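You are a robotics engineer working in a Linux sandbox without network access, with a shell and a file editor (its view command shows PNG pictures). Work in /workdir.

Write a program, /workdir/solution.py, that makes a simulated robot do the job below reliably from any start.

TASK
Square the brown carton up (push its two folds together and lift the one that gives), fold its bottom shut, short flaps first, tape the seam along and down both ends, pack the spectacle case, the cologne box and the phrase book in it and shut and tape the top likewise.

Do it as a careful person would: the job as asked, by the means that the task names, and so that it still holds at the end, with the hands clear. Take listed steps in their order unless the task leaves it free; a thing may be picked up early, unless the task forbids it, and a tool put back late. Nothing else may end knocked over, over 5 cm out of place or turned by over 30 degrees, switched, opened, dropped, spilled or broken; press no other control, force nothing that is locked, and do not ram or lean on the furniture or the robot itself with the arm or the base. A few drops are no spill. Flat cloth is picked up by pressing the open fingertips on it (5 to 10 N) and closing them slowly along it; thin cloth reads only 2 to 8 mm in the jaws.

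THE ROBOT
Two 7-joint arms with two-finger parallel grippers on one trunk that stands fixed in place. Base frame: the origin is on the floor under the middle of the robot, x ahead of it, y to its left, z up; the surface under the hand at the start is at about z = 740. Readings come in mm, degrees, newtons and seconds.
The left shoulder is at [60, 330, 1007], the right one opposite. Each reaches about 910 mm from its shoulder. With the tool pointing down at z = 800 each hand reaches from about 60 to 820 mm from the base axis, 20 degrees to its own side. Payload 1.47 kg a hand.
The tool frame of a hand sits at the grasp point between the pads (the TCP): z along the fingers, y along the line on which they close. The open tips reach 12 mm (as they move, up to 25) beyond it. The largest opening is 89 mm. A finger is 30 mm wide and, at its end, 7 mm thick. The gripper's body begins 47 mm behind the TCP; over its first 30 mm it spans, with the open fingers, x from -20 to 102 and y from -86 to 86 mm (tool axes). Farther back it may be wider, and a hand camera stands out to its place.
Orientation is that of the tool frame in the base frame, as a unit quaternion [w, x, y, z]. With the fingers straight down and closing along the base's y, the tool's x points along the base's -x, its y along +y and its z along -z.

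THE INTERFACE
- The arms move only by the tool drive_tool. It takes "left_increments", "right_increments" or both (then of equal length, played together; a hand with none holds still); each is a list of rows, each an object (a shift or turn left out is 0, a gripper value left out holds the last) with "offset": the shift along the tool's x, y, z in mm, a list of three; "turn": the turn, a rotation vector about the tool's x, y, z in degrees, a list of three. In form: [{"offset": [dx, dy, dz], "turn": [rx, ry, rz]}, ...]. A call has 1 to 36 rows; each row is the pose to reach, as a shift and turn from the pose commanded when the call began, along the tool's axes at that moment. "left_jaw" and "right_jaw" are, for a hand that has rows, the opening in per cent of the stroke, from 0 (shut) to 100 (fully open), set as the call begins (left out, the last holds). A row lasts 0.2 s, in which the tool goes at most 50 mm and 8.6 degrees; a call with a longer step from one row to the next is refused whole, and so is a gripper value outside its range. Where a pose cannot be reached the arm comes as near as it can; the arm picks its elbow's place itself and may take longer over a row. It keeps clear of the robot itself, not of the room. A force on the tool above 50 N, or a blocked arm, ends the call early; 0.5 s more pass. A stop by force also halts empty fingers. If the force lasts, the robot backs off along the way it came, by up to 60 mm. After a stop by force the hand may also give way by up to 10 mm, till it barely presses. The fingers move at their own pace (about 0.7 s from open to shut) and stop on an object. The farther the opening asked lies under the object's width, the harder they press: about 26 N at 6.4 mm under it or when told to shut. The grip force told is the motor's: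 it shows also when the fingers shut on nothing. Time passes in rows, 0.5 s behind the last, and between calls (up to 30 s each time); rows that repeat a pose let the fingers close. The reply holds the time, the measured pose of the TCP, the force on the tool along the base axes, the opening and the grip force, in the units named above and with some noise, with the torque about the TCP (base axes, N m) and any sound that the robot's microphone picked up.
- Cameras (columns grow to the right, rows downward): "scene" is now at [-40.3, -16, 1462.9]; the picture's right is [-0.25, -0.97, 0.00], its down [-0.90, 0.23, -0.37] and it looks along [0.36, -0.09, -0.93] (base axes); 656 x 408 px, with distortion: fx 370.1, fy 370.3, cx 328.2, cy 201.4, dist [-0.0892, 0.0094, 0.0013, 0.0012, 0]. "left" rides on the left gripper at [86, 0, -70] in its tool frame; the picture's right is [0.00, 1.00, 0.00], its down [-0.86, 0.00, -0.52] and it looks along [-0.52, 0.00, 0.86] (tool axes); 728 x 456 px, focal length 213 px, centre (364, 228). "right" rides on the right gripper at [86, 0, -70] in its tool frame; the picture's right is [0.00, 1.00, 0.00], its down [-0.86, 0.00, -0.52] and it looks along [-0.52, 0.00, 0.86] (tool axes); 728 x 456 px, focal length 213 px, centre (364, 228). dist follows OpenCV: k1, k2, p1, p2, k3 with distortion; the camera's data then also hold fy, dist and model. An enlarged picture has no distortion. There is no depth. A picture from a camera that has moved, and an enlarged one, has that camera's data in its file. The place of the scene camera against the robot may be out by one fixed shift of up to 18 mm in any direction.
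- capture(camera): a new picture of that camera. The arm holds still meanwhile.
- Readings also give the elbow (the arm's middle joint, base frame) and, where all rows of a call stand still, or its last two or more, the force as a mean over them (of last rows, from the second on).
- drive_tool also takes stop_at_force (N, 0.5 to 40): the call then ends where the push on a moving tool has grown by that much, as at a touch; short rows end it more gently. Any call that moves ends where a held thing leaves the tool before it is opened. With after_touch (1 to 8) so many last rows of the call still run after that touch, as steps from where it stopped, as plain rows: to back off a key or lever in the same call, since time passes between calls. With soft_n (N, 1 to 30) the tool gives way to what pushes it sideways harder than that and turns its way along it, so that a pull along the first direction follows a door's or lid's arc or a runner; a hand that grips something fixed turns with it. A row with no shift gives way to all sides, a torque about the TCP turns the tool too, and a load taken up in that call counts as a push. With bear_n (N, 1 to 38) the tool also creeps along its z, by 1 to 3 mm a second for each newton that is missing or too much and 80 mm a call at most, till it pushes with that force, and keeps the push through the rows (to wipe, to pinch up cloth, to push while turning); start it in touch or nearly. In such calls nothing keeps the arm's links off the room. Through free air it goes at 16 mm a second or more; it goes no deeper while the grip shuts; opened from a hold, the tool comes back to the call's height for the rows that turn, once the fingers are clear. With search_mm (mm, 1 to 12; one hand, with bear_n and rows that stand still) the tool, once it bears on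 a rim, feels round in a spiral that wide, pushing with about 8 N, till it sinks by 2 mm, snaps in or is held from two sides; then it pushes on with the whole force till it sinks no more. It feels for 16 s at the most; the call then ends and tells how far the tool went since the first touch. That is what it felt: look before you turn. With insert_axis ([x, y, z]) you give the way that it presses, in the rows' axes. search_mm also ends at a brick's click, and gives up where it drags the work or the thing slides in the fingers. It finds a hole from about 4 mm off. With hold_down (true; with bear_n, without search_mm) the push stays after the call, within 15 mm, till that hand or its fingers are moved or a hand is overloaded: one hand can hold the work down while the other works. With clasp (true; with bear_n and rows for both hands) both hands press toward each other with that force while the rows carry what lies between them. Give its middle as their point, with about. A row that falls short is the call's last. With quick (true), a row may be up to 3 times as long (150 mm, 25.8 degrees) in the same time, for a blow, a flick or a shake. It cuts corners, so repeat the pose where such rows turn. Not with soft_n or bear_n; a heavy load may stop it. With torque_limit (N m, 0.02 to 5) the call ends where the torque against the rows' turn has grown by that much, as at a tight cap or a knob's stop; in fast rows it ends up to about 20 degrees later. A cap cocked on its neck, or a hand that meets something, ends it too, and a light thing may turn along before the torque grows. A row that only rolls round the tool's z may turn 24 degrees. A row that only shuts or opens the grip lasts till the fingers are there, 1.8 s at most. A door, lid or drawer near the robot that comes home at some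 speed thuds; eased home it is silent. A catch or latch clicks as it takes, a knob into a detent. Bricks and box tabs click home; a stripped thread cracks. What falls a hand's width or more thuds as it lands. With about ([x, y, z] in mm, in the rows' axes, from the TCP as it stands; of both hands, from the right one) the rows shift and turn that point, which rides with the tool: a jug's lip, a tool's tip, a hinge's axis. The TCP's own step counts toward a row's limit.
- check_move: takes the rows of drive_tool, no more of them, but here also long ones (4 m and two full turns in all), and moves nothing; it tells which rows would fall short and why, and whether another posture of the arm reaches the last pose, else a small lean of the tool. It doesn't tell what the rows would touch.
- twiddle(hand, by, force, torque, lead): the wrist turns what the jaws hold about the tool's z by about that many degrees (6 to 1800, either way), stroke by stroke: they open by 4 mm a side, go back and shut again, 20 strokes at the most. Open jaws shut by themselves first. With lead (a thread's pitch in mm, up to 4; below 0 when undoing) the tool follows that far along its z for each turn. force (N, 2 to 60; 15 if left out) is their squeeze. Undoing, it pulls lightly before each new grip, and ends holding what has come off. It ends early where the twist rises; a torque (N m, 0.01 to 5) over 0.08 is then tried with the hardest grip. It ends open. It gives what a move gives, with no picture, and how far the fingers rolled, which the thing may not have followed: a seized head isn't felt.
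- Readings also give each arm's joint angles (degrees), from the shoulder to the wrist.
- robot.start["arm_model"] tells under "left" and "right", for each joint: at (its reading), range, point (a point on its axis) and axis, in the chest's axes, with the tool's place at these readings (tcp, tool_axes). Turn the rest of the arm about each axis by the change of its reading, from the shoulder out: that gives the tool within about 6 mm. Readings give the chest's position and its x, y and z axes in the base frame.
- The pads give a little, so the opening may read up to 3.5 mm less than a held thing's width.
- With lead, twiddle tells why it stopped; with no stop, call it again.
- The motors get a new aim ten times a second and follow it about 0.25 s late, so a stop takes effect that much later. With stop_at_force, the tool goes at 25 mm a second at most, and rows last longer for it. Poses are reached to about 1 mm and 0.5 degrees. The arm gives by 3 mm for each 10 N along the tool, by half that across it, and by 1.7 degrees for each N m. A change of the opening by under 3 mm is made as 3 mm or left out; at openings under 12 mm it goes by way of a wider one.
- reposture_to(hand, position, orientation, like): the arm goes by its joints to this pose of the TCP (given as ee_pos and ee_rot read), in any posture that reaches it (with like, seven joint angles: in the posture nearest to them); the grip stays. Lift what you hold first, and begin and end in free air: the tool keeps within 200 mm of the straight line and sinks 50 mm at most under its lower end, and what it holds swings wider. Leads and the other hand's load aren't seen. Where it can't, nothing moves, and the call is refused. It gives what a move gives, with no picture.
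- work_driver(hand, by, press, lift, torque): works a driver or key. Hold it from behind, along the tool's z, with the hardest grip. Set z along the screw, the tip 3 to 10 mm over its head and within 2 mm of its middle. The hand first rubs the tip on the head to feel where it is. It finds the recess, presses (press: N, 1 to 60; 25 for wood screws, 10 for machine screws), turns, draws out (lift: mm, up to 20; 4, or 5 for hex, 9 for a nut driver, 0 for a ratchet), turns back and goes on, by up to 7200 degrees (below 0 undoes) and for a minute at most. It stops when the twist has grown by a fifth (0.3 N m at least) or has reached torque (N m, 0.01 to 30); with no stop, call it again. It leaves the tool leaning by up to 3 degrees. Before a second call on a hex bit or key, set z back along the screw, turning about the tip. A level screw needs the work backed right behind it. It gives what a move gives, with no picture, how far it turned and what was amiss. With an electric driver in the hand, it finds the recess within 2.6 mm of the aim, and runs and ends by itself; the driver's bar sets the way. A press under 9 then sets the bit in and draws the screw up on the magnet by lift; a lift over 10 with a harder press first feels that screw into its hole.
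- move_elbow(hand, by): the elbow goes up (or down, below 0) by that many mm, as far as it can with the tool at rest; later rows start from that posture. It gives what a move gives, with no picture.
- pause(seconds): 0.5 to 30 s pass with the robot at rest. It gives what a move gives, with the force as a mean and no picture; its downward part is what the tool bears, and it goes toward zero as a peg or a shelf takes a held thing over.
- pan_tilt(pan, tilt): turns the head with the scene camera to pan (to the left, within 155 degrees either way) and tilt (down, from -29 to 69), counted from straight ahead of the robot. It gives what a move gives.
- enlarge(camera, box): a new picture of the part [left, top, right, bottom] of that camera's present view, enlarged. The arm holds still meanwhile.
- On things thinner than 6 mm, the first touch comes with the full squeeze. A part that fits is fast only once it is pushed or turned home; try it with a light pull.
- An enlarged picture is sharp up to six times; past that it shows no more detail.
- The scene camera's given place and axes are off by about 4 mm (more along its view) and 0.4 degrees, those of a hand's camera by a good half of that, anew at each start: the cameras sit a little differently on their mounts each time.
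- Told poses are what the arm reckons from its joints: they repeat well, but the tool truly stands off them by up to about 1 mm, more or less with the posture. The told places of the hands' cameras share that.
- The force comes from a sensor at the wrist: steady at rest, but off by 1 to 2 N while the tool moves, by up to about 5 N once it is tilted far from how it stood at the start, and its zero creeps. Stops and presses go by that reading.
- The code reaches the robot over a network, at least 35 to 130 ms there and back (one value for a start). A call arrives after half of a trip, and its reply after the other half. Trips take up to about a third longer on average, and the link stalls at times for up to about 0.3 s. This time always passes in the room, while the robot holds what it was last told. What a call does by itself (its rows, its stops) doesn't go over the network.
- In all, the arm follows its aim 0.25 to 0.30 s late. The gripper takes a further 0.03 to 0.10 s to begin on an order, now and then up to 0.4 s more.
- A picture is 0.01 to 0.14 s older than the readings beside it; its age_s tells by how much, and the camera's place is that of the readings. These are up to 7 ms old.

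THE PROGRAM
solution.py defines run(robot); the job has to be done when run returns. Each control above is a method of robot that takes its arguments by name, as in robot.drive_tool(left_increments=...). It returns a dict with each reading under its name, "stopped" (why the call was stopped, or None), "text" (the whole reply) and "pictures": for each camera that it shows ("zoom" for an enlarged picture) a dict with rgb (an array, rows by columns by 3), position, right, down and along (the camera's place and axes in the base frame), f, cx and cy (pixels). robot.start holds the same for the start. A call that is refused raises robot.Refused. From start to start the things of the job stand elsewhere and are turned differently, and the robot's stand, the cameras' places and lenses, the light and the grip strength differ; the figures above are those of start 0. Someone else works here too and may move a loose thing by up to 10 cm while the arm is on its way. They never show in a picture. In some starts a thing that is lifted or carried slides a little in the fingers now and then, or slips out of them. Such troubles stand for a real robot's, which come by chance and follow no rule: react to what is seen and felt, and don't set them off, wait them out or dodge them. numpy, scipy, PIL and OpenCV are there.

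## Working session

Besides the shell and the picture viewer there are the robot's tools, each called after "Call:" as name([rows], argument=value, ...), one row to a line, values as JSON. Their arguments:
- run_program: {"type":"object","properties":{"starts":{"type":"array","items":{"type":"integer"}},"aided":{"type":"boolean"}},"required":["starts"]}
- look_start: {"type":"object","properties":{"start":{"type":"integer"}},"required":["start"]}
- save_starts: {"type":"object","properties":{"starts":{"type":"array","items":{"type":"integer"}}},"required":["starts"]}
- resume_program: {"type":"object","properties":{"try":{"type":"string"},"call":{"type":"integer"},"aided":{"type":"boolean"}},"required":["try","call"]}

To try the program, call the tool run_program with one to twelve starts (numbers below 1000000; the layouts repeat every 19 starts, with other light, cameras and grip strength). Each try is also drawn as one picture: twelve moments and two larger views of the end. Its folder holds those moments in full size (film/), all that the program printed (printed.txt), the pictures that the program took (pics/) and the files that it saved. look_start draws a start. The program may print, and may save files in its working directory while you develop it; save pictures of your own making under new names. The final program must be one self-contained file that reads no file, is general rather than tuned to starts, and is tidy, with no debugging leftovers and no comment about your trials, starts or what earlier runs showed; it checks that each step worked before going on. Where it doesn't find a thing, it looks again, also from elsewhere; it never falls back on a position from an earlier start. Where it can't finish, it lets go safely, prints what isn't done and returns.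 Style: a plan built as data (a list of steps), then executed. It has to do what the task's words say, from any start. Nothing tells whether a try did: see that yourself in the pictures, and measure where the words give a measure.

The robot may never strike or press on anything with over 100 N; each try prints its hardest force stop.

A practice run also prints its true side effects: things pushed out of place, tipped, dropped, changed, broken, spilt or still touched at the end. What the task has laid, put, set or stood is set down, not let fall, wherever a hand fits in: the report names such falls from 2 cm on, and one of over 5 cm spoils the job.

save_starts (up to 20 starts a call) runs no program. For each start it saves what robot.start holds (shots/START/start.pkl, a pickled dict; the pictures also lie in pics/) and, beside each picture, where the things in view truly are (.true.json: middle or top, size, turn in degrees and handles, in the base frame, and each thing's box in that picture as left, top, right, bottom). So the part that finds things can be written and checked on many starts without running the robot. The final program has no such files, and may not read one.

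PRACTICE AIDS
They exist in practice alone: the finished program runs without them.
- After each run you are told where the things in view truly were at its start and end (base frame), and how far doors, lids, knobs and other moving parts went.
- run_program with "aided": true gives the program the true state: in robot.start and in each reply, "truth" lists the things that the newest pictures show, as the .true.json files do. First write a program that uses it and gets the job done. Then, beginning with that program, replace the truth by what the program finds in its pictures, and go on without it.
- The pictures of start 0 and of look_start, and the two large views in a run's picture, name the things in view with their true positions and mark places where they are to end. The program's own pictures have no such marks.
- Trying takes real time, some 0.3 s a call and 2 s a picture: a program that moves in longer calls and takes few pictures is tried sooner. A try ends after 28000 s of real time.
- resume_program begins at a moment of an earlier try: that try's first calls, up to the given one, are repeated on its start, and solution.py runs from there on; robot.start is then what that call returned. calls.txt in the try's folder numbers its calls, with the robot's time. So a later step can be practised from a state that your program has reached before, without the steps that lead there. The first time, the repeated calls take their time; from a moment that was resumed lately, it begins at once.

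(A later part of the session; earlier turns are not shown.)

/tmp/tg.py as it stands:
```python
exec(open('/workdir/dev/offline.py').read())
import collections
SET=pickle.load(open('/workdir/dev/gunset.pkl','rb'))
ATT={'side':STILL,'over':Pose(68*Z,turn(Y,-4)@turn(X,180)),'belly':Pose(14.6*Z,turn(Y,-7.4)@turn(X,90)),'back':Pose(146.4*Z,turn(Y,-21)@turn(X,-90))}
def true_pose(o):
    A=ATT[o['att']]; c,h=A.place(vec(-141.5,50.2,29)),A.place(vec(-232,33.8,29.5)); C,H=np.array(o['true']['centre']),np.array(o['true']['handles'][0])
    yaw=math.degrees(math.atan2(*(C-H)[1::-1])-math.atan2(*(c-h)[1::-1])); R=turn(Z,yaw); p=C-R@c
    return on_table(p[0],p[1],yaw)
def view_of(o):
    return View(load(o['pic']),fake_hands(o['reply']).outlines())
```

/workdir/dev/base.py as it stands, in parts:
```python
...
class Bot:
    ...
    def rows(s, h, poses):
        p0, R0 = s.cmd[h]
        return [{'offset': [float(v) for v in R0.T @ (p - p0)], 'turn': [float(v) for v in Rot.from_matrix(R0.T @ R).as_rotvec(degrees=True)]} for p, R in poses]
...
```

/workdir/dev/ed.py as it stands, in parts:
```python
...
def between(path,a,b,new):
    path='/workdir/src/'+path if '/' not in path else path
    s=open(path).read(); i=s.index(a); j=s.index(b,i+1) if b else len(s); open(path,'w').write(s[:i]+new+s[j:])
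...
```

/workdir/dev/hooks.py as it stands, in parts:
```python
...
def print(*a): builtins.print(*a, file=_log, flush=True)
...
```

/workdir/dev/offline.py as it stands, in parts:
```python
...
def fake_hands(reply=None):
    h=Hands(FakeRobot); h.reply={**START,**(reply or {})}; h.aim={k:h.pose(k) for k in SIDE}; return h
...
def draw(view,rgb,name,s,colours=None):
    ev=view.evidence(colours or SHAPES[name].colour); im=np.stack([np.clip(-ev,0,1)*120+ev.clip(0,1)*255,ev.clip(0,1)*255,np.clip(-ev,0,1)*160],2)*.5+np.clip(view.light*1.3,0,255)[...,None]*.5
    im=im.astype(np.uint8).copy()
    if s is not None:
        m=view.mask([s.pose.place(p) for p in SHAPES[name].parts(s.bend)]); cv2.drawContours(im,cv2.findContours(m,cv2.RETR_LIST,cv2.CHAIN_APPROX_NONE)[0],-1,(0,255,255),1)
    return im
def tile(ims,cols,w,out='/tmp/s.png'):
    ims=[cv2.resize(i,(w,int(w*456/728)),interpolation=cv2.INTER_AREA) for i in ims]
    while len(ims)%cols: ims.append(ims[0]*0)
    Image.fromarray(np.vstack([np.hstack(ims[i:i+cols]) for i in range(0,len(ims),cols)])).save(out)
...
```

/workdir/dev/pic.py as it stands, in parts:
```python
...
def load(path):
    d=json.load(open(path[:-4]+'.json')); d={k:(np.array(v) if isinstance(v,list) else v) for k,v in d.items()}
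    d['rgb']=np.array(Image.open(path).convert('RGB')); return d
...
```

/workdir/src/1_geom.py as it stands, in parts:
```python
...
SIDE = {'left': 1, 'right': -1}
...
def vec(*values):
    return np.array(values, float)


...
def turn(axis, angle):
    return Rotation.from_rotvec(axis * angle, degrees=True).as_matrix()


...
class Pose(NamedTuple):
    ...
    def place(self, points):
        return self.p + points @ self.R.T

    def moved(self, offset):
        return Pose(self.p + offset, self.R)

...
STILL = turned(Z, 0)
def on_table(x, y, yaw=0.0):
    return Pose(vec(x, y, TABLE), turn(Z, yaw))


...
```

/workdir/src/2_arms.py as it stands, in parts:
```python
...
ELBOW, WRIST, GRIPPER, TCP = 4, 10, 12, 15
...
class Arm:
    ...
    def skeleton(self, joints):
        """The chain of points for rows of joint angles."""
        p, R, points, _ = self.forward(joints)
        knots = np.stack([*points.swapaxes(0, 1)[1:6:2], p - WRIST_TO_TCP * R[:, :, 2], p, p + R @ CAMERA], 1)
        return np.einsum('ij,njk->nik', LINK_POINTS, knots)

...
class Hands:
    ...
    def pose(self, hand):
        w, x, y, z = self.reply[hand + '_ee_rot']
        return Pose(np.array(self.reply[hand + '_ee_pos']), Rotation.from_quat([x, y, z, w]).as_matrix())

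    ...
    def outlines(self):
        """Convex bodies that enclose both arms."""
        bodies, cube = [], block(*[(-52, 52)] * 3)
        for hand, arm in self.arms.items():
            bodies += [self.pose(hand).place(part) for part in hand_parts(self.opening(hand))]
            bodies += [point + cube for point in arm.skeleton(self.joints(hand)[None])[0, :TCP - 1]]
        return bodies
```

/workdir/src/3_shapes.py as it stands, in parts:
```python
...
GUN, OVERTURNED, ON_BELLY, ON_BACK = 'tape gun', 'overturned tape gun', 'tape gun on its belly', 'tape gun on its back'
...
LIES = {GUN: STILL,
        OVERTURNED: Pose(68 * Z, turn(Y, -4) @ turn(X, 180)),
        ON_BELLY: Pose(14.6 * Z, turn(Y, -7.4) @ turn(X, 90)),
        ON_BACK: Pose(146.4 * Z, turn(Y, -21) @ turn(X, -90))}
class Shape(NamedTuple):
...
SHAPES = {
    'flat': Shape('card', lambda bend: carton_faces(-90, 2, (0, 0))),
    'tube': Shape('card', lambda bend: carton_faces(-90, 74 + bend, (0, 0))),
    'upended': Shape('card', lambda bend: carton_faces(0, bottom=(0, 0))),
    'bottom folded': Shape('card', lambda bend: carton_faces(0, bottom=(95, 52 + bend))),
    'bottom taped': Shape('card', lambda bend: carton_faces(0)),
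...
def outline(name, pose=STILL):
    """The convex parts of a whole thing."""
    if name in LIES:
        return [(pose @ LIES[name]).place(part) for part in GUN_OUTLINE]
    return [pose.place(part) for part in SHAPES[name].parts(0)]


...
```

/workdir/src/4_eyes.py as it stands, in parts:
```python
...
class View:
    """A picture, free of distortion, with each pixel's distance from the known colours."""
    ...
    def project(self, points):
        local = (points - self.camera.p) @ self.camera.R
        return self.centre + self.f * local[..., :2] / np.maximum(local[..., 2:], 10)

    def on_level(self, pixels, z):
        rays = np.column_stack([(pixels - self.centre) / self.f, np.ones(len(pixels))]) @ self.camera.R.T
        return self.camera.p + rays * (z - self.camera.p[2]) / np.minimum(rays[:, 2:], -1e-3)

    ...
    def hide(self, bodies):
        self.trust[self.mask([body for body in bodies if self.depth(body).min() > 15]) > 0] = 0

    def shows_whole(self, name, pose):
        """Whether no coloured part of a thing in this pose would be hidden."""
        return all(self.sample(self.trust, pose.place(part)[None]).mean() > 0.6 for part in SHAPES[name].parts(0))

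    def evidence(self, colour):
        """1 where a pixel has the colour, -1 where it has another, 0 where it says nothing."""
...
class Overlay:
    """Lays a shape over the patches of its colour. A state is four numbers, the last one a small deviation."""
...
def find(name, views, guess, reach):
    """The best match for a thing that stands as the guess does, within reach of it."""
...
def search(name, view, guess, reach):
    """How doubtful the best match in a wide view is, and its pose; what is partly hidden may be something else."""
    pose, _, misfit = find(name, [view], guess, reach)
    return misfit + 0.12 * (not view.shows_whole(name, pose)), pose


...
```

View /tmp/s.png

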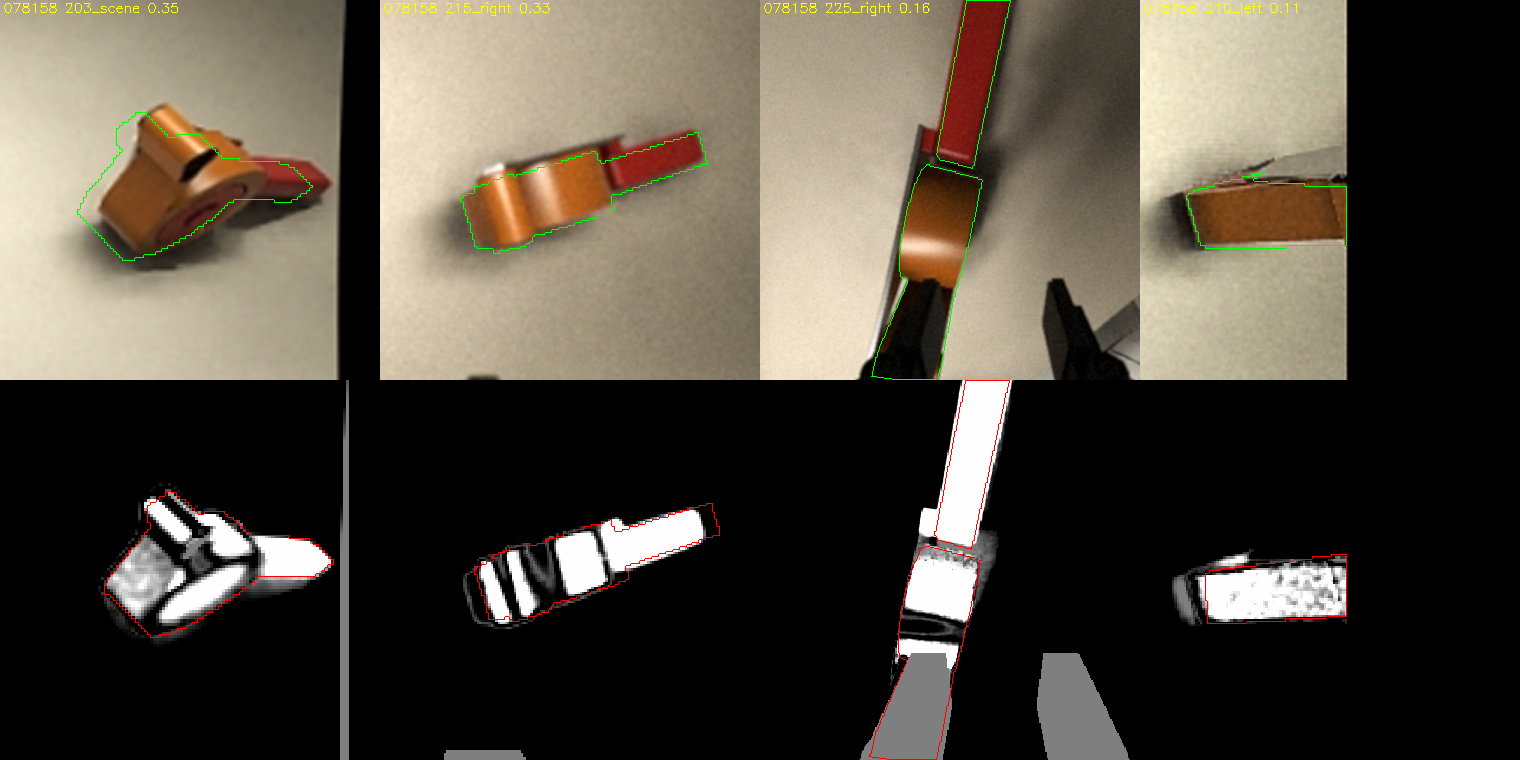

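```bash
cd /workdir; cat > /tmp/t2.py <<'E'
exec(open('/tmp/tg.py').read())
NAME=dict(side=GUN,over=OVERTURNED,belly=ON_BELLY,back=ON_BACK)
MODE=sys.argv[1]
if MODE=='card':
    for n in (OVERTURNED,ON_BELLY,ON_BACK): SHAPES[n]=SHAPES[n]._replace(colour='red tape card')
if MODE=='neutral':
    ev=View.evidence
    def e2(self,colour):
        e=ev(self,colour)
        if 'tape' in colour: e[(e<0)&(self.distance['card']<self.distance['grey'])]=0
        return e
    View.evidence=e2
pick=[]; cnt=collections.Counter()
BAD={('065_start92','235'),('065_start92','240'),('065_start92','461'),('065_start92','466'),('066_start92','235'),('066_start92','240'),('061_start93','336'),('061_start93','200'),('060_start81','257'),('060_start81','268'),('075_start138','577'),('075_start138','593')}
for o in SET:
    k=(o['run'][3:],o['att'],o['cam'],tuple(x//10 for x in o['true']['centre'][:2]))
    if o['att']=='other' or o['reach']<500 or (o['run'],o['pic'].split('/')[-1][:3]) in BAD: continue
    cnt[k]+=1
    if cnt[k]<=(3 if o['cam']=='scene' and o['att']!='side' else 1): pick.append(o)
def work(o):
    v=view_of(o); T=true_pose(o); c=np.array(o['true']['centre']); uv=v.project(c)
    if not(0<uv[0]<v.light.shape[1] and 0<uv[1]<v.light.shape[0]): return None
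    S=json.load(open(sorted(glob.glob(f"/workdir/runs/{o['run']}/state*.json"),key=os.path.getmtime)[-1]))
    for n,p in o['others'].items():
        if n=='spectacle case' or n.endswith('folded'): v.hide(outline(n,on_table(*p)))
    t=time.time(); res={a:search(n,v,on_table(*o['guess']),800) for a,n in NAME.items()}; t=time.time()-t
    best=min(NAME,key=lambda a:res[a][0]); mid=LIES[NAME[o['att']]].place(vec(-141,50,29)); P=res[o['att']][1]
    e=np.linalg.norm(P.place(mid)-T.place(mid)); dy=(P.yaw-T.yaw+180)%360-180
    return f"{o['run']:13s}{o['pic'].split('/')[-1][:-4]:10s}{o['att']:6s}{'' if best==o['att'] else '->'+best:8s}"+' '.join(f'{res[a][0]:.2f}' for a in NAME)+f'  err {e:4.0f} {dy:4.0f} vis {v.shows_whole(NAME[o["att"]],T):d}'
from multiprocessing import Pool
import os
cv2.setNumThreads(1)
with Pool(2) as p:
    for r in p.imap(work,sorted(pick,key=lambda o:o['att'])):
        if r: print(r,flush=True)
E
python3 /tmp/t2.py card > /tmp/a.txt; python3 /tmp/t2.py neutral > /tmp/b.txt; paste -d'|' /tmp/a.txt <(cut -c30- /tmp/b.txt)
```

```text
078_start158 199_scene back          0.43 0.30 0.32 0.02  err   22   -1 vis 1|        0.43 0.62 0.47 0.04  err   23    2 vis 1
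078_start158 201_scene back          1.12 0.25 0.27 0.15  err   19   -0 vis 0|        1.12 0.27 0.23 0.18  err   29    5 vis 0
078_start158 203_scene back          0.42 0.30 0.28 0.02  err   23   -1 vis 1|        0.42 0.70 0.54 0.05  err   23    1 vis 1
078_start158 210_left  back          1.12 0.48 0.14 0.14  err    3   -3 vis 0|        1.12 0.53 0.15 0.15  err    3   -3 vis 0
078_start158 215_right back          0.62 0.36 0.29 0.07  err    4    0 vis 1|        0.62 0.47 0.38 0.10  err    5    1 vis 1
061_start92  187_scene belly         0.31 0.31 0.02 0.41  err    7    2 vis 1|        0.31 0.44 0.02 0.46  err    5    1 vis 1
061_start92  189_scene belly         0.31 0.32 0.02 0.43  err    5    1 vis 1|        0.31 0.44 0.04 0.47  err    4    2 vis 1
061_start92  191_scene belly         0.32 0.31 0.02 0.41  err    7    2 vis 1|        0.32 0.44 0.03 0.44  err    7    2 vis 1
061_start92  261_left  belly         0.61 0.22 0.02 0.26  err    6    1 vis 1|        0.61 0.28 0.03 0.27  err    6    1 vis 1
061_start92  266_right belly         1.12 0.53 0.16 0.26  err    5    1 vis 0|        1.12 0.47 0.18 0.28  err    4    0 vis 0
065_start92  226_scene belly         0.52 0.33 0.02 0.38  err    4    1 vis 1|        0.52 0.51 0.03 0.42  err    6    1 vis 1
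065_start92  228_scene belly         0.51 0.31 0.02 0.36  err    7    1 vis 1|        0.51 0.52 0.03 0.40  err    7    1 vis 1
065_start92  230_scene belly         0.57 0.32 0.02 0.38  err    4    1 vis 1|        0.57 0.34 0.02 0.45  err    4    1 vis 1
065_start92  264_left  belly ->back  1.12 0.22 0.19 0.04  err   49  180 vis 0|->back  1.12 0.32 0.18 0.05  err    8    0 vis 0
065_start92  269_right belly         1.12 0.51 0.15 0.25  err    3    1 vis 0|        1.12 0.54 0.15 0.30  err    3    0 vis 0
065_start92  384_scene belly         0.32 0.32 0.02 0.42  err    5    1 vis 1|        0.32 0.45 0.03 0.47  err    5    2 vis 1
065_start92  386_scene belly         0.31 0.32 0.02 0.41  err    8    1 vis 1|        0.31 0.40 0.03 0.48  err    8    2 vis 1
065_start92  388_scene belly         0.48 0.31 0.02 0.41  err    6    2 vis 1|        0.48 0.36 0.03 0.52  err    5    1 vis 1
065_start92  428_left  belly         0.59 0.23 0.02 0.27  err    6    1 vis 1|        0.59 0.47 0.03 0.32  err    5    1 vis 1
065_start92  407_right belly         0.57 0.39 0.20 0.39  err    0   -1 vis 0|        0.57 0.37 0.21 0.41  err    0   -0 vis 0
066_start92  226_scene belly ->over  0.42 0.32 0.42 0.40  err   75 -179 vis 1|->side  0.42 0.49 0.48 0.44  err   76 -177 vis 1
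066_start92  228_scene belly         0.42 0.30 0.03 0.48  err    8    1 vis 1|        0.42 0.48 0.03 0.42  err    7    1 vis 1
066_start92  230_scene belly         0.41 0.32 0.02 0.39  err    6    1 vis 1|        0.41 0.36 0.03 0.43  err    6    1 vis 1
066_start92  250_right belly         0.57 0.38 0.19 0.30  err    1    1 vis 0|        0.57 0.40 0.20 0.31  err    1    0 vis 0
078_start154 276_scene belly         0.32 0.30 0.02 0.35  err   18    0 vis 1|        0.32 0.32 0.02 0.34  err   19    1 vis 1
078_start154 278_scene belly         0.41 0.36 0.14 0.25  err   15    2 vis 0|        0.41 0.29 0.14 0.41  err   19    2 vis 0
078_start154 280_scene belly         0.32 0.30 0.02 0.34  err   18    0 vis 1|        0.32 0.34 0.02 0.35  err   17    1 vis 1
078_start154 292_right belly         0.40 0.37 0.02 0.40  err    6    0 vis 1|        0.40 0.40 0.03 0.41  err    6    0 vis 1
056_start56  212_scene over  ->back  0.33 0.37 0.36 0.24  err  755  126 vis 1|->back  0.33 0.48 0.65 0.24  err   89  176 vis 1
057_start56  213_scene over  ->back  0.20 0.37 0.33 0.20  err  753  127 vis 1|->back  0.20 0.36 0.13 0.10  err  575 -133 vis 1
060_start81  259_scene over          1.12 0.32 0.60 0.48  err  573  -96 vis 0|->side  1.12 1.12 1.12 1.12  err  104   -7 vis 0
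060_start81  261_scene over  ->belly 1.12 0.32 0.23 0.32  err  571  -96 vis 0|->side  1.12 1.12 1.12 1.12  err  125   33 vis 0
060_start81  263_scene over          1.12 0.31 0.50 0.56  err  572  -95 vis 0|->side  1.12 1.12 1.12 1.12  err  104   -7 vis 0
060_start81  273_right over          1.12 0.06 0.31 0.31  err    2   -2 vis 1|        1.12 0.09 1.12 1.12  err    3   -2 vis 1
060_start83  530_scene over          0.65 0.03 0.33 0.39  err   15    1 vis 1|        0.65 0.02 0.60 0.36  err   17    1 vis 1
060_start83  532_scene over          0.72 0.02 0.32 0.30  err   16    1 vis 1|        0.72 0.03 0.60 0.36  err   18    1 vis 1
060_start83  534_scene over          0.60 0.04 0.31 0.40  err   17    0 vis 1|        0.60 0.03 0.57 0.37  err   17    0 vis 1
060_start83  541_left  over          1.12 0.14 0.46 0.48  err    4   -3 vis 0|        1.12 0.14 0.37 0.41  err    6   -4 vis 0
060_start83  546_right over  ->back  0.66 0.40 0.49 0.30  err  809   98 vis 0|        0.66 0.43 0.59 0.60  err   58 -174 vis 0
060_start83  556_scene over          0.61 0.03 0.32 0.39  err   18    0 vis 1|        0.61 0.03 0.60 0.36  err   18    0 vis 1
060_start83  558_scene over          1.12 0.02 0.32 0.33  err   18   -0 vis 1|        1.12 0.03 0.60 0.38  err   16    1 vis 1
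060_start83  560_scene over          0.57 0.04 0.25 0.36  err   17    0 vis 1|        0.57 0.03 0.58 0.38  err   15    1 vis 1
060_start83  567_left  over          1.12 0.14 0.44 0.48  err    5   -2 vis 0|        1.12 0.14 0.47 0.39  err    8   -5 vis 0
060_start83  572_right over  ->back  0.63 0.40 0.48 0.30  err  816   99 vis 0|        0.63 0.45 0.60 0.61  err   53 -173 vis 0
060_start83  582_scene over          0.62 0.02 0.33 0.40  err   21    0 vis 1|        0.62 0.03 0.65 0.44  err   19    0 vis 1
060_start83  584_scene over          1.12 0.02 0.33 0.30  err   17    1 vis 1|        1.12 0.02 0.61 0.38  err   15    1 vis 1
060_start83  586_scene over          0.52 0.05 0.30 0.46  err   17    1 vis 1|        0.52 0.02 0.25 0.49  err   18    0 vis 1
060_start83  588_scene over          1.12 0.02 0.33 0.38  err   23    1 vis 1|        1.12 0.03 0.64 0.32  err   24   -0 vis 1
060_start83  593_left  over          1.12 0.14 0.45 0.48  err    6   -3 vis 0|        1.12 0.14 0.36 0.38  err    9   -5 vis 0
060_start83  598_right over  ->back  0.65 0.39 0.48 0.31  err  824  102 vis 0|        0.65 0.17 0.62 0.65  err    4    0 vis 0
060_start83  608_scene over          0.63 0.02 0.33 0.41  err   21    1 vis 1|        0.63 0.03 0.63 0.41  err   19    1 vis 1
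060_start83  610_scene over          0.59 0.02 0.32 0.16  err   16    1 vis 1|        0.59 0.03 0.62 0.43  err   19    1 vis 1
060_start83  619_left  over          1.12 0.14 0.44 0.49  err    2   -1 vis 0|        1.12 0.14 0.39 0.39  err    5   -3 vis 0
060_start83  624_right over  ->back  0.61 0.39 0.48 0.30  err  837  103 vis 0|        0.61 0.17 0.72 0.61  err    6    0 vis 0
060_start83  634_scene over          1.12 0.02 0.34 0.38  err   18    0 vis 1|        1.12 0.03 0.62 0.41  err   16    1 vis 1
060_start83  636_scene over          1.12 0.02 0.32 0.17  err   16    1 vis 1|        1.12 0.03 0.60 0.40  err   19    0 vis 1
060_start83  638_scene over          0.44 0.02 0.30 0.35  err   16   -0 vis 1|        0.44 0.03 0.61 0.37  err   18   -1 vis 1
060_start83  645_left  over          1.12 0.14 0.44 0.41  err    2   -0 vis 0|        1.12 0.15 0.39 0.40  err    6   -3 vis 0
060_start83  650_right over  ->back  0.62 0.39 0.48 0.30  err  841  102 vis 0|        0.62 0.17 0.61 0.60  err    8    0 vis 0
060_start85  609_scene over          0.38 0.02 0.32 0.47  err   20    0 vis 1|        0.38 0.03 0.46 0.75  err   20    1 vis 1
060_start85  630_scene over          0.65 0.02 0.33 0.30  err   26   -0 vis 1|        0.65 0.04 0.64 0.42  err   26    1 vis 1
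060_start86  605_scene over          0.37 0.02 0.43 0.56  err   21    1 vis 1|        0.37 0.02 0.45 0.58  err   19    1 vis 1
061_start90  261_scene over          0.43 0.32 0.56 0.54  err  465 -127 vis 0|->side  0.43 0.50 0.55 0.75  err   26  146 vis 0
061_start93  202_scene over  ->side  0.27 0.32 0.39 0.31  err  417 -114 vis 0|->side  0.27 1.00 1.00 1.12  err  418   95 vis 0
061_start93  204_scene over          1.00 0.31 0.37 0.47  err  417 -116 vis 0|->side  1.00 1.00 1.00 1.00  err  410   93 vis 0
061_start93  206_scene over          0.31 0.31 0.39 0.48  err  415 -115 vis 0|->side  0.31 1.00 1.00 1.00  err  532   89 vis 0
061_start93  211_left  over          1.12 0.26 0.43 0.28  err  670 -136 vis 0|->belly 1.12 0.22 0.21 0.70  err    7   -4 vis 0
061_start93  216_right over          0.45 0.03 0.26 0.36  err    2    1 vis 1|        0.45 0.04 0.48 0.43  err    4    2 vis 1
061_start93  340_scene over  ->side  0.02 0.29 0.23 0.26  err  319 -115 vis 1|->side  0.02 0.37 0.25 0.28  err  334  106 vis 1
075_start138 665_scene over          0.60 0.02 0.62 0.52  err   17    1 vis 1|        0.60 0.03 0.71 0.62  err   16    1 vis 1
078_start164 570_scene over          0.30 0.30 0.34 0.42  err  427 -101 vis 1|->side  0.30 0.42 0.51 0.61  err   34  144 vis 1
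060_start86  697_scene side          0.20 0.32 0.36 0.28  err   84 -120 vis 0|        0.20 0.44 0.37 0.26  err   84 -120 vis 0
061_start87  196_scene side  ->back  0.19 0.31 0.29 0.16  err  115    6 vis 0|->back  0.19 0.37 0.39 0.16  err  115    6 vis 0
061_start87  212_right side          0.08 0.45 0.27 0.21  err    5    0 vis 1|        0.08 0.43 0.35 0.16  err    5    0 vis 1
061_start88  256_scene side          0.22 0.31 0.35 0.27  err    6   -3 vis 0|        0.22 0.32 0.38 0.26  err    6   -3 vis 0
061_start88  267_left  side  ->back  0.28 0.37 0.26 0.23  err    7    0 vis 0|->back  0.28 0.42 0.29 0.28  err    7    0 vis 0
061_start88  272_right side          0.05 0.38 0.37 0.23  err    6    0 vis 1|        0.05 0.60 0.36 0.21  err    6    0 vis 1
061_start89  260_scene side          0.07 0.30 0.44 0.19  err   13   -1 vis 1|        0.07 0.37 0.33 0.13  err   13   -1 vis 1
061_start91  267_scene side          0.02 0.29 0.37 0.19  err   13   -1 vis 1|        0.02 0.34 0.27 0.23  err   13   -1 vis 1
061_start94  261_scene side          0.02 0.30 0.39 0.14  err   29   -0 vis 1|        0.02 0.33 0.27 0.17  err   29   -0 vis 1
063_start100 266_scene side          0.15 0.29 0.25 0.29  err   26    1 vis 0|        0.15 0.29 0.35 0.33  err   26    1 vis 0
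063_start101 500_scene side          0.02 0.29 0.33 0.13  err   12    0 vis 1|        0.02 0.32 0.29 0.18  err   12    0 vis 1
063_start104 185_scene side          0.02 0.29 0.29 0.06  err    9    0 vis 1|        0.02 0.32 0.29 0.07  err    9    0 vis 1
063_start95  517_scene side          0.02 0.31 0.31 0.19  err    7   -0 vis 1|        0.02 0.34 0.25 0.22  err    7   -0 vis 1
063_start98  193_scene side          0.02 0.32 0.24 0.12  err   26   -0 vis 1|        0.02 0.34 0.26 0.16  err   26   -0 vis 1
063_start98  230_scene side          0.02 0.33 0.27 0.11  err   24    1 vis 1|        0.02 0.32 0.27 0.16  err   24    1 vis 1
064_start108 188_scene side          0.02 0.31 0.31 0.19  err    4    1 vis 1|        0.02 0.33 0.32 0.22  err    4    1 vis 1
064_start110 256_scene side          0.04 0.30 0.36 0.20  err   15   -1 vis 1|        0.04 0.30 0.40 0.14  err   15   -1 vis 1
064_start112 190_scene side          0.02 0.31 0.29 0.21  err   19   -0 vis 1|        0.02 0.34 0.31 0.23  err   19   -0 vis 1
067_start119 546_scene side          0.02 0.31 0.38 0.06  err   11    0 vis 1|        0.02 0.31 0.26 0.08  err   11    0 vis 1
072_start135 557_scene side          0.02 0.32 0.31 0.19  err   13   -0 vis 1|        0.02 0.30 0.31 0.22  err   13   -0 vis 1
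075_start138 579_scene side  ->over  1.12 0.31 0.66 0.48  err  447  -35 vis 0|        1.12 1.12 1.12 1.12  err  447  -35 vis 0
075_start138 588_left  side          0.16 0.23 0.38 0.18  err    6   -0 vis 0|        0.16 0.23 0.37 0.18  err    6   -0 vis 0
075_start138 627_right side          0.22 0.41 0.57 0.26  err   92  119 vis 0|        0.22 0.31 1.12 1.12  err   92  119 vis 0
075_start140 602_scene side          0.02 0.31 0.34 0.10  err   11   -1 vis 1|        0.02 0.32 0.28 0.14  err   11   -1 vis 1
078_start162 586_scene side          0.02 0.30 0.26 0.23  err   29    1 vis 1|        0.02 0.33 0.26 0.26  err   29    1 vis 1
078_start172 535_scene side          0.02 0.30 0.25 0.16  err   21   -1 vis 1|        0.02 0.33 0.28 0.18  err   21   -1 vis 1
```

```bash
cd /workdir; dev/do <<'E'
sub(E,'''        if colour == 'card':
            # Tape and packed things lie within the carton's outline.
            evidence[(evidence < 0) & (other < self.distance['grey'])] = 0
''','''        if colour in ('card', GUN_COLOURS):
            # Tape and packed things lie within the carton's outline, and under a sheen the roll looks like card.
            evidence[(evidence < 0) & (other < self.distance['grey'])] = 0
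''')
sub(S,"Shape('red or tape', lambda","Shape(GUN_COLOURS, lambda")
sub(S,"ROLLER = 12.0\n","ROLLER, GUN_COLOURS = 12.0, 'red or tape'\n")
E
python3 /tmp/t3.py 078164:570_scene 06190:261_scene 06083:546_right 06692:226_scene
```

```text
(no output)
```

View /tmp/s.png

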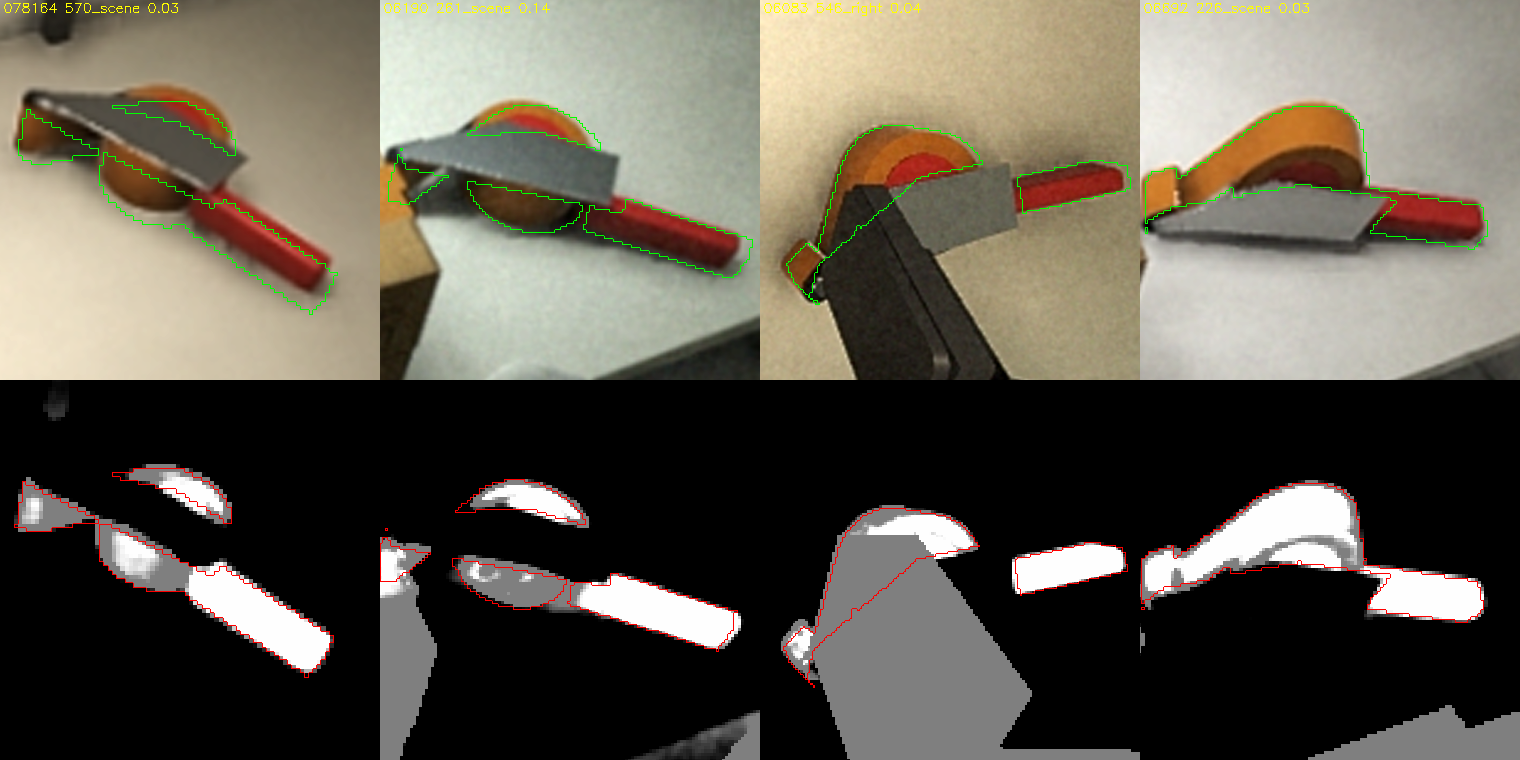

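```bash
cd /workdir; dev/do <<'E'
between(E,"    shape = SHAPES[name]\n    middle =","    overlay = Overlay(name, views, pose_of)",'''    shape = SHAPES[name]
    # The points of the shape that may be the centre of a patch; of the gun, its roll and its handle may show apart.
    centres = np.array([part.mean(0) for part in shape.parts(0)])
    anchors = np.linspace(*centres[:2], 4) if name in LIES else centres.mean(0, keepdims=True)
    middle = anchors[0]
    expected = guess.place(middle)

    def pose_of(x, y, yaw, _):
        return Pose(vec(x, y, guess.p[2]), turn(Z, yaw)) @ STILL.moved(-middle * (X + Y))

    def seeds(places):
        return [min((vec(*(place + turn(Z, yaw) @ (middle - anchor))[:2], yaw, 0)
                     for yaw in guess.yaw + np.array(shape.yaws) for anchor in anchors), key=overlay.cost)
                for place in places]

''')
sub(E,"_, _, stats, centres = cv2","_, _, stats, patches = cv2")
sub(E,"view.on_level(centres[largest]","view.on_level(patches[largest]")
E
time python3 /tmp/t2.py none > /tmp/c.txt; paste -d'|' /tmp/b.txt <(cut -c30- /tmp/c.txt) | awk -F'|' '{a=substr($1,30); if (a!=$2) print}' | grep -E -- '->|err +[0-9]{3}|err +[4-9][0-9]'
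```

```text
065_start92  264_left  belly ->back  1.12 0.32 0.18 0.05  err    8    0 vis 0|->back  1.12 0.32 0.18 0.05  err    7    1 vis 0
066_start92  226_scene belly ->side  0.42 0.49 0.48 0.44  err   76 -177 vis 1|        0.42 0.48 0.03 0.44  err    4    1 vis 1
056_start56  212_scene over  ->back  0.33 0.48 0.65 0.24  err   89  176 vis 1|        0.34 0.22 0.73 0.24  err    9    5 vis 1
057_start56  213_scene over  ->back  0.20 0.36 0.13 0.10  err  575 -133 vis 1|->back  0.15 0.36 0.29 0.10  err  573 -132 vis 1
060_start83  546_right over          0.66 0.43 0.59 0.60  err   58 -174 vis 0|        0.67 0.16 0.61 0.60  err    4    0 vis 0
060_start83  560_scene over          0.57 0.03 0.58 0.38  err   15    1 vis 1|        0.57 0.17 0.21 0.21  err  264 -179 vis 1
060_start83  572_right over          0.63 0.45 0.60 0.61  err   53 -173 vis 0|        0.51 0.17 0.61 0.61  err    7    0 vis 0
060_start83  586_scene over          0.52 0.02 0.25 0.49  err   18    0 vis 1|        0.52 0.21 0.22 0.24  err  261 -178 vis 1
060_start83  588_scene over          1.12 0.03 0.64 0.32  err   24   -0 vis 1|->back  1.12 0.50 0.64 0.32  err  113  176 vis 1
060_start83  610_scene over          0.59 0.03 0.62 0.43  err   19    1 vis 1|->back  0.59 0.54 0.62 0.43  err  210 -177 vis 1
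060_start83  634_scene over          1.12 0.03 0.62 0.41  err   16    1 vis 1|->back  1.12 0.63 0.62 0.41  err   95 -178 vis 1
060_start83  636_scene over          1.12 0.03 0.60 0.40  err   19    0 vis 1|->back  1.12 0.52 0.61 0.40  err  205 -176 vis 1
061_start90  261_scene over  ->side  0.43 0.50 0.55 0.75  err   26  146 vis 0|        0.59 0.16 0.55 0.43  err   11    1 vis 0
061_start93  202_scene over  ->side  0.27 1.00 1.00 1.12  err  418   95 vis 0|->side  0.27 1.12 1.12 1.12  err  918  -43 vis 0
061_start93  204_scene over  ->side  1.00 1.00 1.00 1.00  err  410   93 vis 0|->side  1.00 1.00 1.00 1.00  err  471  -68 vis 0
061_start93  206_scene over  ->side  0.31 1.00 1.00 1.00  err  532   89 vis 0|->side  0.31 1.00 1.00 1.00  err  619  -76 vis 0
061_start93  211_left  over  ->belly 1.12 0.22 0.21 0.70  err    7   -4 vis 0|        1.12 0.21 1.12 1.12  err  710   19 vis 0
061_start93  340_scene over  ->side  0.02 0.37 0.25 0.28  err  334  106 vis 1|->side  0.02 0.36 0.24 0.29  err  329  111 vis 1
078_start164 570_scene over  ->side  0.30 0.42 0.51 0.61  err   34  144 vis 1|        0.30 0.03 0.51 0.60  err   18    0 vis 1
061_start87  196_scene side  ->back  0.19 0.37 0.39 0.16  err  115    6 vis 0|->back  0.19 0.36 0.39 0.17  err  115    6 vis 0
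075_start138 579_scene side          1.12 1.12 1.12 1.12  err  447  -35 vis 0|        1.12 1.12 1.12 1.12  err  420 -150 vis 0
075_start138 627_right side          0.22 0.31 1.12 1.12  err   92  119 vis 0|        0.22 0.45 1.12 1.12  err   92  119 vis 0
real	1m31.011s
user	2m58.062s
sys	0m0.850s
```

```bash
cd /workdir; head -40 runs/078_start160/log.txt; ls runs/078_start160/pics | head -30
```

```text
== 0 find the things call 0 t 0
   2 l q [-42 -38  -5 122  -3  95 -46] fault 0.12
   6 r q [-82 -41  18 122  12  96 -66] fault 0.19
   see flat [s] at [ 406.3 -198.6] 9.3 bend 2 misfit 0.06 moved 54 err [12.   4.5] 0.3
   see tape gun [s] at [133.6 184.3] -174.0 bend 26 misfit 0.36 moved 521 err [-110.5  650.1] -12.0
   see spectacle case [s] at [296.4 154.9] 19.3 bend 8 misfit 0.03 moved 414 err [10.4  8.9] 0.3
   see cologne box [s] at [470.7 101.3] -32.8 bend 0 misfit 0.02 moved 332 err [17.7  9.3] 1.2
   see phrase book [s] at [585.3 132.7] 85.8 bend 0 misfit 0.04 moved 387 err [13.3 10.7] 1.8
   see flat [s] at [ 408.3 -198.1] 9.2 bend 4 misfit 0.06 moved 52 err [14.2  5. ] 0.2
   see tape gun [s] at [133.7 183.7] -174.1 bend 27 misfit 0.36 moved 521 err [-110.4  649.3] -12.1
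   see flat [s] at [ 405.1 -202.9] 8.4 bend -0 misfit 0.02 moved 52 err [11.8  0.4] -0.6
   see tape gun [s] at [132.9 180.4] -173.2 bend 21 misfit 0.35 moved 519 err [-110.7  648.4] -11.2
   see tape gun [s] at [424.3 111.1] 6.2 bend -2 misfit 0.28 moved 342 err [-111.8  646.8] -11.8
   18 l q [ 43  -7   3 107 -24  60  54] fault 0.15
   see tape gun [l] at [ 546.4 -507.2] 18.4 bend 0 misfit 0.08 moved 294 err [ 6.3 -3.4] 0.4
   23 l q [ 43  -7   3 107 -24  60  55] fault 0.00
   see spectacle case [l] at [286.2 146.1] 20.6 bend 1 misfit 0.07 moved 13 err [0.2 0.1] 1.6
   see cologne box [l] at [454.4  91.9] -34.5 bend 0 misfit 0.02 moved 19 err [ 1.4 -0.1] -0.5
   see phrase book [l] at [574.2 121.7] 83.8 bend 0 misfit 0.02 moved 16 err [ 2.2 -0.3] -0.2
   28 l q [-16 -42 -20 122 -13  97 -32] fault 0.14
   see flat [s] at [ 394.9 -206.8] 9.2 bend 1 misfit 0.03 moved 11
   see tape gun [s] at [119.4 171. ] -172.7 bend 23 misfit 0.36 moved 801 err [-123.9  640.1] -10.7
   see spectacle case [s] at [284.5 145.2] 19.3 bend 0 misfit 0.03 moved 15 err [-1.5 -0.8] 0.3
   see cologne box [s] at [459.1  91.9] -32.6 bend -0 misfit 0.02 moved 15 err [ 6.1 -0.1] 1.4
   see phrase book [s] at [573.2 122.4] 85.9 bend -0 misfit 0.03 moved 16 err [1.2 0.4] 1.9
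   see flat [s] at [ 397.9 -207.1] 9.6 bend 0 misfit 0.03 moved 8
   see tape gun [s] at [122.1 174.2] -173.8 bend 11 misfit 0.36 moved 803 err [-121.8  640.5] -11.8
   see flat [s] at [ 394.5 -211.7] 9.1 bend 0 misfit 0.02 moved 14
   see tape gun [s] at [122.1 173.3] -174.0 bend 0 misfit 0.36 moved 802 err [-121.9  639.1] -12.0
   see flat [s] at [ 396.9 -203.9] 10.0 bend 0 misfit 0.04 moved 8
   see tape gun [s] at [413.  100.1] 6.1 bend -21 misfit 0.29 moved 622 err [-123.   635.9] -11.9
   40 l q [ 43  -7   3 107 -24  61  55] fault 0.13
   see flat [l] at [ 396.6 -205.3] 8.9 bend 0 misfit 0.03 moved 9
   see tape gun [l] at [ 544.7 -506.9] 18.5 bend -0 misfit 0.08 moved 2 err [ 4.6 -3.2] 0.5
   45 r q [-46 -32  18 128  27  58 -38] fault 0.08
   see flat [r] at [ 392.8 -204.9] 8.7 bend 9 misfit 0.03 moved 12
   50 l q [-16 -42 -20 122 -13  97 -33] fault 0.15
   54 r q [-48 -38  -1 123  -1  94 -49] fault 0.05
   peek  wall ? ? B ? ? ? ? T ? ? ? ?
   room [199.5 225.5 607.5 -58. ] [-11.1  -9.4   0. ]
000_left.json
000_left.png
000_right.json
000_right.png
000_scene.json
000_scene.png
013_scene.json
013_scene.png
015_scene.json
015_scene.png
017_scene.json
017_scene.png
019_scene.json
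019_scene.png
025_left.json
025_left.png
030_left.json
030_left.png
037_scene.json
037_scene.png
039_scene.json
039_scene.png
041_scene.json
041_scene.png
043_scene.json
043_scene.png
049_left.json
049_left.png
054_right.json
054_right.png
```

```bash
cd /workdir; dev/do <<'E'
sub(E,'''        return [min((vec(*(place + turn(Z, yaw) @ (middle - anchor))[:2], yaw, 0)
                     for yaw in guess.yaw + np.array(shape.yaws) for anchor in anchors), key=overlay.cost)
                for place in places]
''','''        return [min((vec(*(place + turn(Z, yaw) @ (middle - anchor))[:2], yaw, 0)
                     for yaw in guess.yaw + np.array(shape.yaws)), key=overlay.cost)
                for place, anchor in product(places, anchors)]
''')
sub(E,"np.linspace(*centres[:2], 4)","np.linspace(*centres[:2], 3)")
E
time python3 /tmp/t2.py none > /tmp/c.txt; grep -E -- '->|err +[0-9]{3}|err +[4-9][0-9]' /tmp/c.txt; wc -l /tmp/c.txt
python3 - <<'E'
exec(open('/workdir/dev/offline.py').read())
L=[json.loads(l) for l in open('/workdir/runs/078_start160/looks.jsonl')]
L=[k for k in L if k['shape']=='tape gun'][:4]; pics=sorted(glob.glob('/workdir/runs/078_start160/pics/*_scene.png'))
ims=[]
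for k in L:
    v=View(load(pics[k['shots'][0][1]]),fake_hands(k['reply']).outlines()); t=time.time(); s=find(GUN,[v],on_table(*k['guess']),800); print(s.pose.p,s.pose.yaw,s.misfit,time.time()-t)
    ims.append(draw(v,None,GUN,s))
tile([ims[0],ims[3],load(pics[1])['rgb'],load(pics[4])['rgb']],2,700)
E
```

```text
065_start92  264_left  belly ->back  1.12 0.32 0.18 0.05  err    8    0 vis 0
057_start56  213_scene over  ->back  0.17 0.36 0.13 0.10  err  573 -132 vis 1
060_start81  259_scene over  ->side  1.12 1.12 1.12 1.12  err  104   -7 vis 0
060_start81  261_scene over  ->side  1.12 1.12 1.12 1.12  err  125   33 vis 0
060_start81  263_scene over  ->side  1.12 1.12 1.12 1.12  err  104   -7 vis 0
061_start93  202_scene over  ->side  0.27 1.12 1.12 1.12  err  918  -43 vis 0
061_start93  204_scene over  ->side  1.00 1.00 1.00 1.00  err  471  -68 vis 0
061_start93  206_scene over  ->side  0.26 1.00 1.00 1.00  err  619  -76 vis 0
061_start93  211_left  over  ->back  1.12 0.21 0.21 0.19  err  710   19 vis 0
061_start93  340_scene over  ->side  0.02 0.36 0.24 0.29  err  332  108 vis 1
060_start86  697_scene side          0.20 0.44 0.37 0.26  err   84 -120 vis 0
061_start87  196_scene side  ->back  0.19 0.36 0.39 0.16  err  115    6 vis 0
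061_start88  267_left  side  ->back  0.28 0.42 0.29 0.28  err    7    0 vis 0
075_start138 579_scene side          1.12 1.12 1.12 1.12  err  420 -150 vis 0
075_start138 627_right side          0.18 0.20 1.12 0.28  err  181 -180 vis 0
97 /tmp/c.txt
[130.5 180.2 740. ] -173.1283988788085 0.35889212067267895 0.20247125625610352
[134.1 186.3 740. ] -175.66046579446754 0.3625850500097713 0.23357391357421875
[338.8 506.1 740. ] -128.32617573580305 0.0890626005934914 0.2809336185455322
[424.3 111.1 740. ] 6.1659170405687185 0.2844535625596432 0.17002177238464355
real	1m47.923s
user	3m28.981s
sys	0m0.913s
```

View /tmp/s.png

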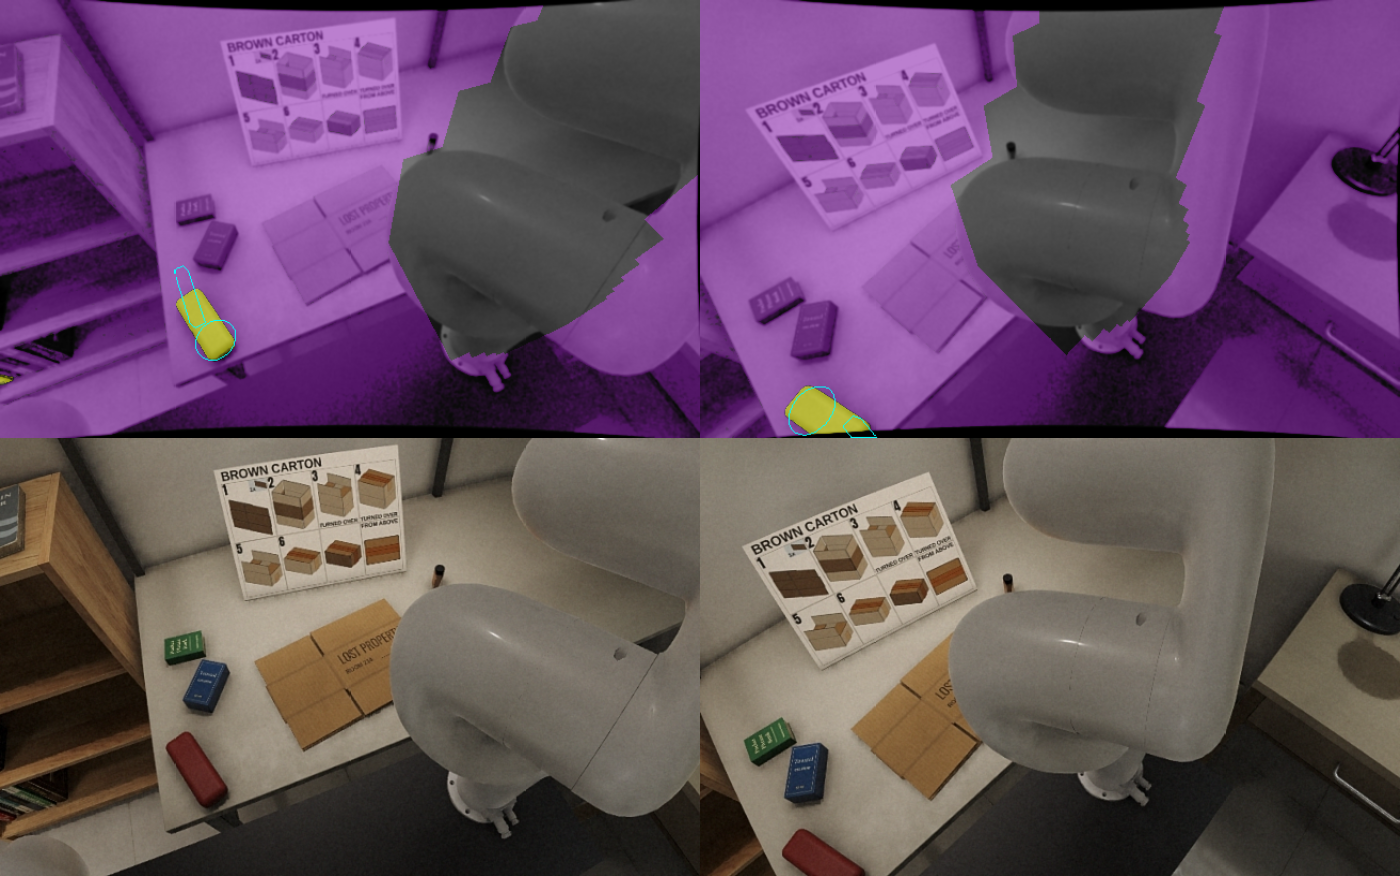

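```bash
cd /workdir; python3 - <<'E'
exec(open('/workdir/dev/offline.py').read())
import collections
h=fake_hands(); rows=[]
for d in sorted(glob.glob('/workdir/runs/06[4-9]*')+glob.glob('/workdir/runs/07*')):
    try: L=[json.loads(l) for l in open(d+'/looks.jsonl')]
    except Exception: continue
    seen=set()
    for k in L:
        if k['shots'][0][0]!='scene' or k['reach']<300: continue
        q=tuple(tuple(np.round(k['reply'][s+'_joint angles'],-1)) for s in SIDE)
        if q in seen: continue
        seen.add(q)
        rows.append((d.split('/')[-1],k['n'],*[h.arms[s].skeleton(np.array(k['reply'][s+'_joint angles'])[None])[0,ELBOW] for s in SIDE],k['reply']['right_joint angles']))
print(len(rows))
for i,s in ((2,'left'),(3,'right')):
    E=np.array([r[i] for r in rows]); print(s,'elbow |y| pct',np.percentile(abs(E[:,1]),[0,2,5,10,25,50,75,100]),'x',np.percentile(E[:,0],[0,10,50,90,100]))
for r in sorted(rows,key=lambda r:-r[3][1])[:14]: print(r[0],r[1],r[3],np.array(r[4]).astype(int))
for r in sorted(rows,key=lambda r:r[2][1])[:6]: print('L',r[0],r[1],r[2])
E
```

```text
140
left elbow |y| pct [216.5 216.8 217.2 217.9 237.7 261.3 302.8 513.1] x [-134.1  -99.9  -69.5  -23.5  -22.2]
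right elbow |y| pct [172.  173.1 192.9 203.3 237.9 297.8 391.9 512.9] x [-137.1 -136.2  -96.5   -5.9   54.6]
067_start119 11 [  54.3 -172.  1259.1] [-82 -41  18 122  12  96 -66]
078_start160 11 [  54.3 -172.5 1259.4] [-82 -41  18 122  12  96 -66]
078_start160 33 [  54.3 -172.5 1259.4] [-82 -41  18 122  12  96 -66]
064_start103 11 [  54.6 -173.3 1260. ] [-82 -41  18 122  12  97 -67]
067_start124 11 [  29.6 -184.7 1265. ] [-73 -39  13 122   8  96 -62]
072_start135 11 [  28.5 -185.5 1265.2] [-73 -39  13 122   8  96 -62]
072_start137 11 [  27.9 -185.6 1265.3] [-72 -39  13 122   8  96 -61]
078_start154 11 [  11.8 -193.3 1266.9] [-67 -39   9 123   6  95 -58]
078_start154 22 [  11.8 -193.3 1266.9] [-67 -39   9 123   6  95 -58]
067_start118 11 [  11.5 -193.4 1266.9] [-67 -39   9 123   5  95 -58]
070_start118 11 [  10.6 -193.8 1267. ] [-66 -39   9 123   6  95 -58]
075_start147 11 [   4.  -197.6 1267.6] [-64 -38   8 123   4  95 -57]
075_start147 26 [   4.  -197.6 1267.6] [-64 -38   8 123   4  95 -57]
067_start118 446 [  -6.1 -203.2 1268. ] [-60 -38   5 123   3  94 -55]
L 075_start142 11 [ -23.3  216.5 1269.1]
L 067_start120 11 [ -23.4  216.6 1269.1]
L 078_start159 11 [ -22.8  216.7 1269.4]
L 072_start136 11 [ -22.2  216.8 1269.6]
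L 075_start140 11 [ -22.2  216.8 1269.6]
L 070_start118 11 [ -23.1  216.9 1269.4]
```

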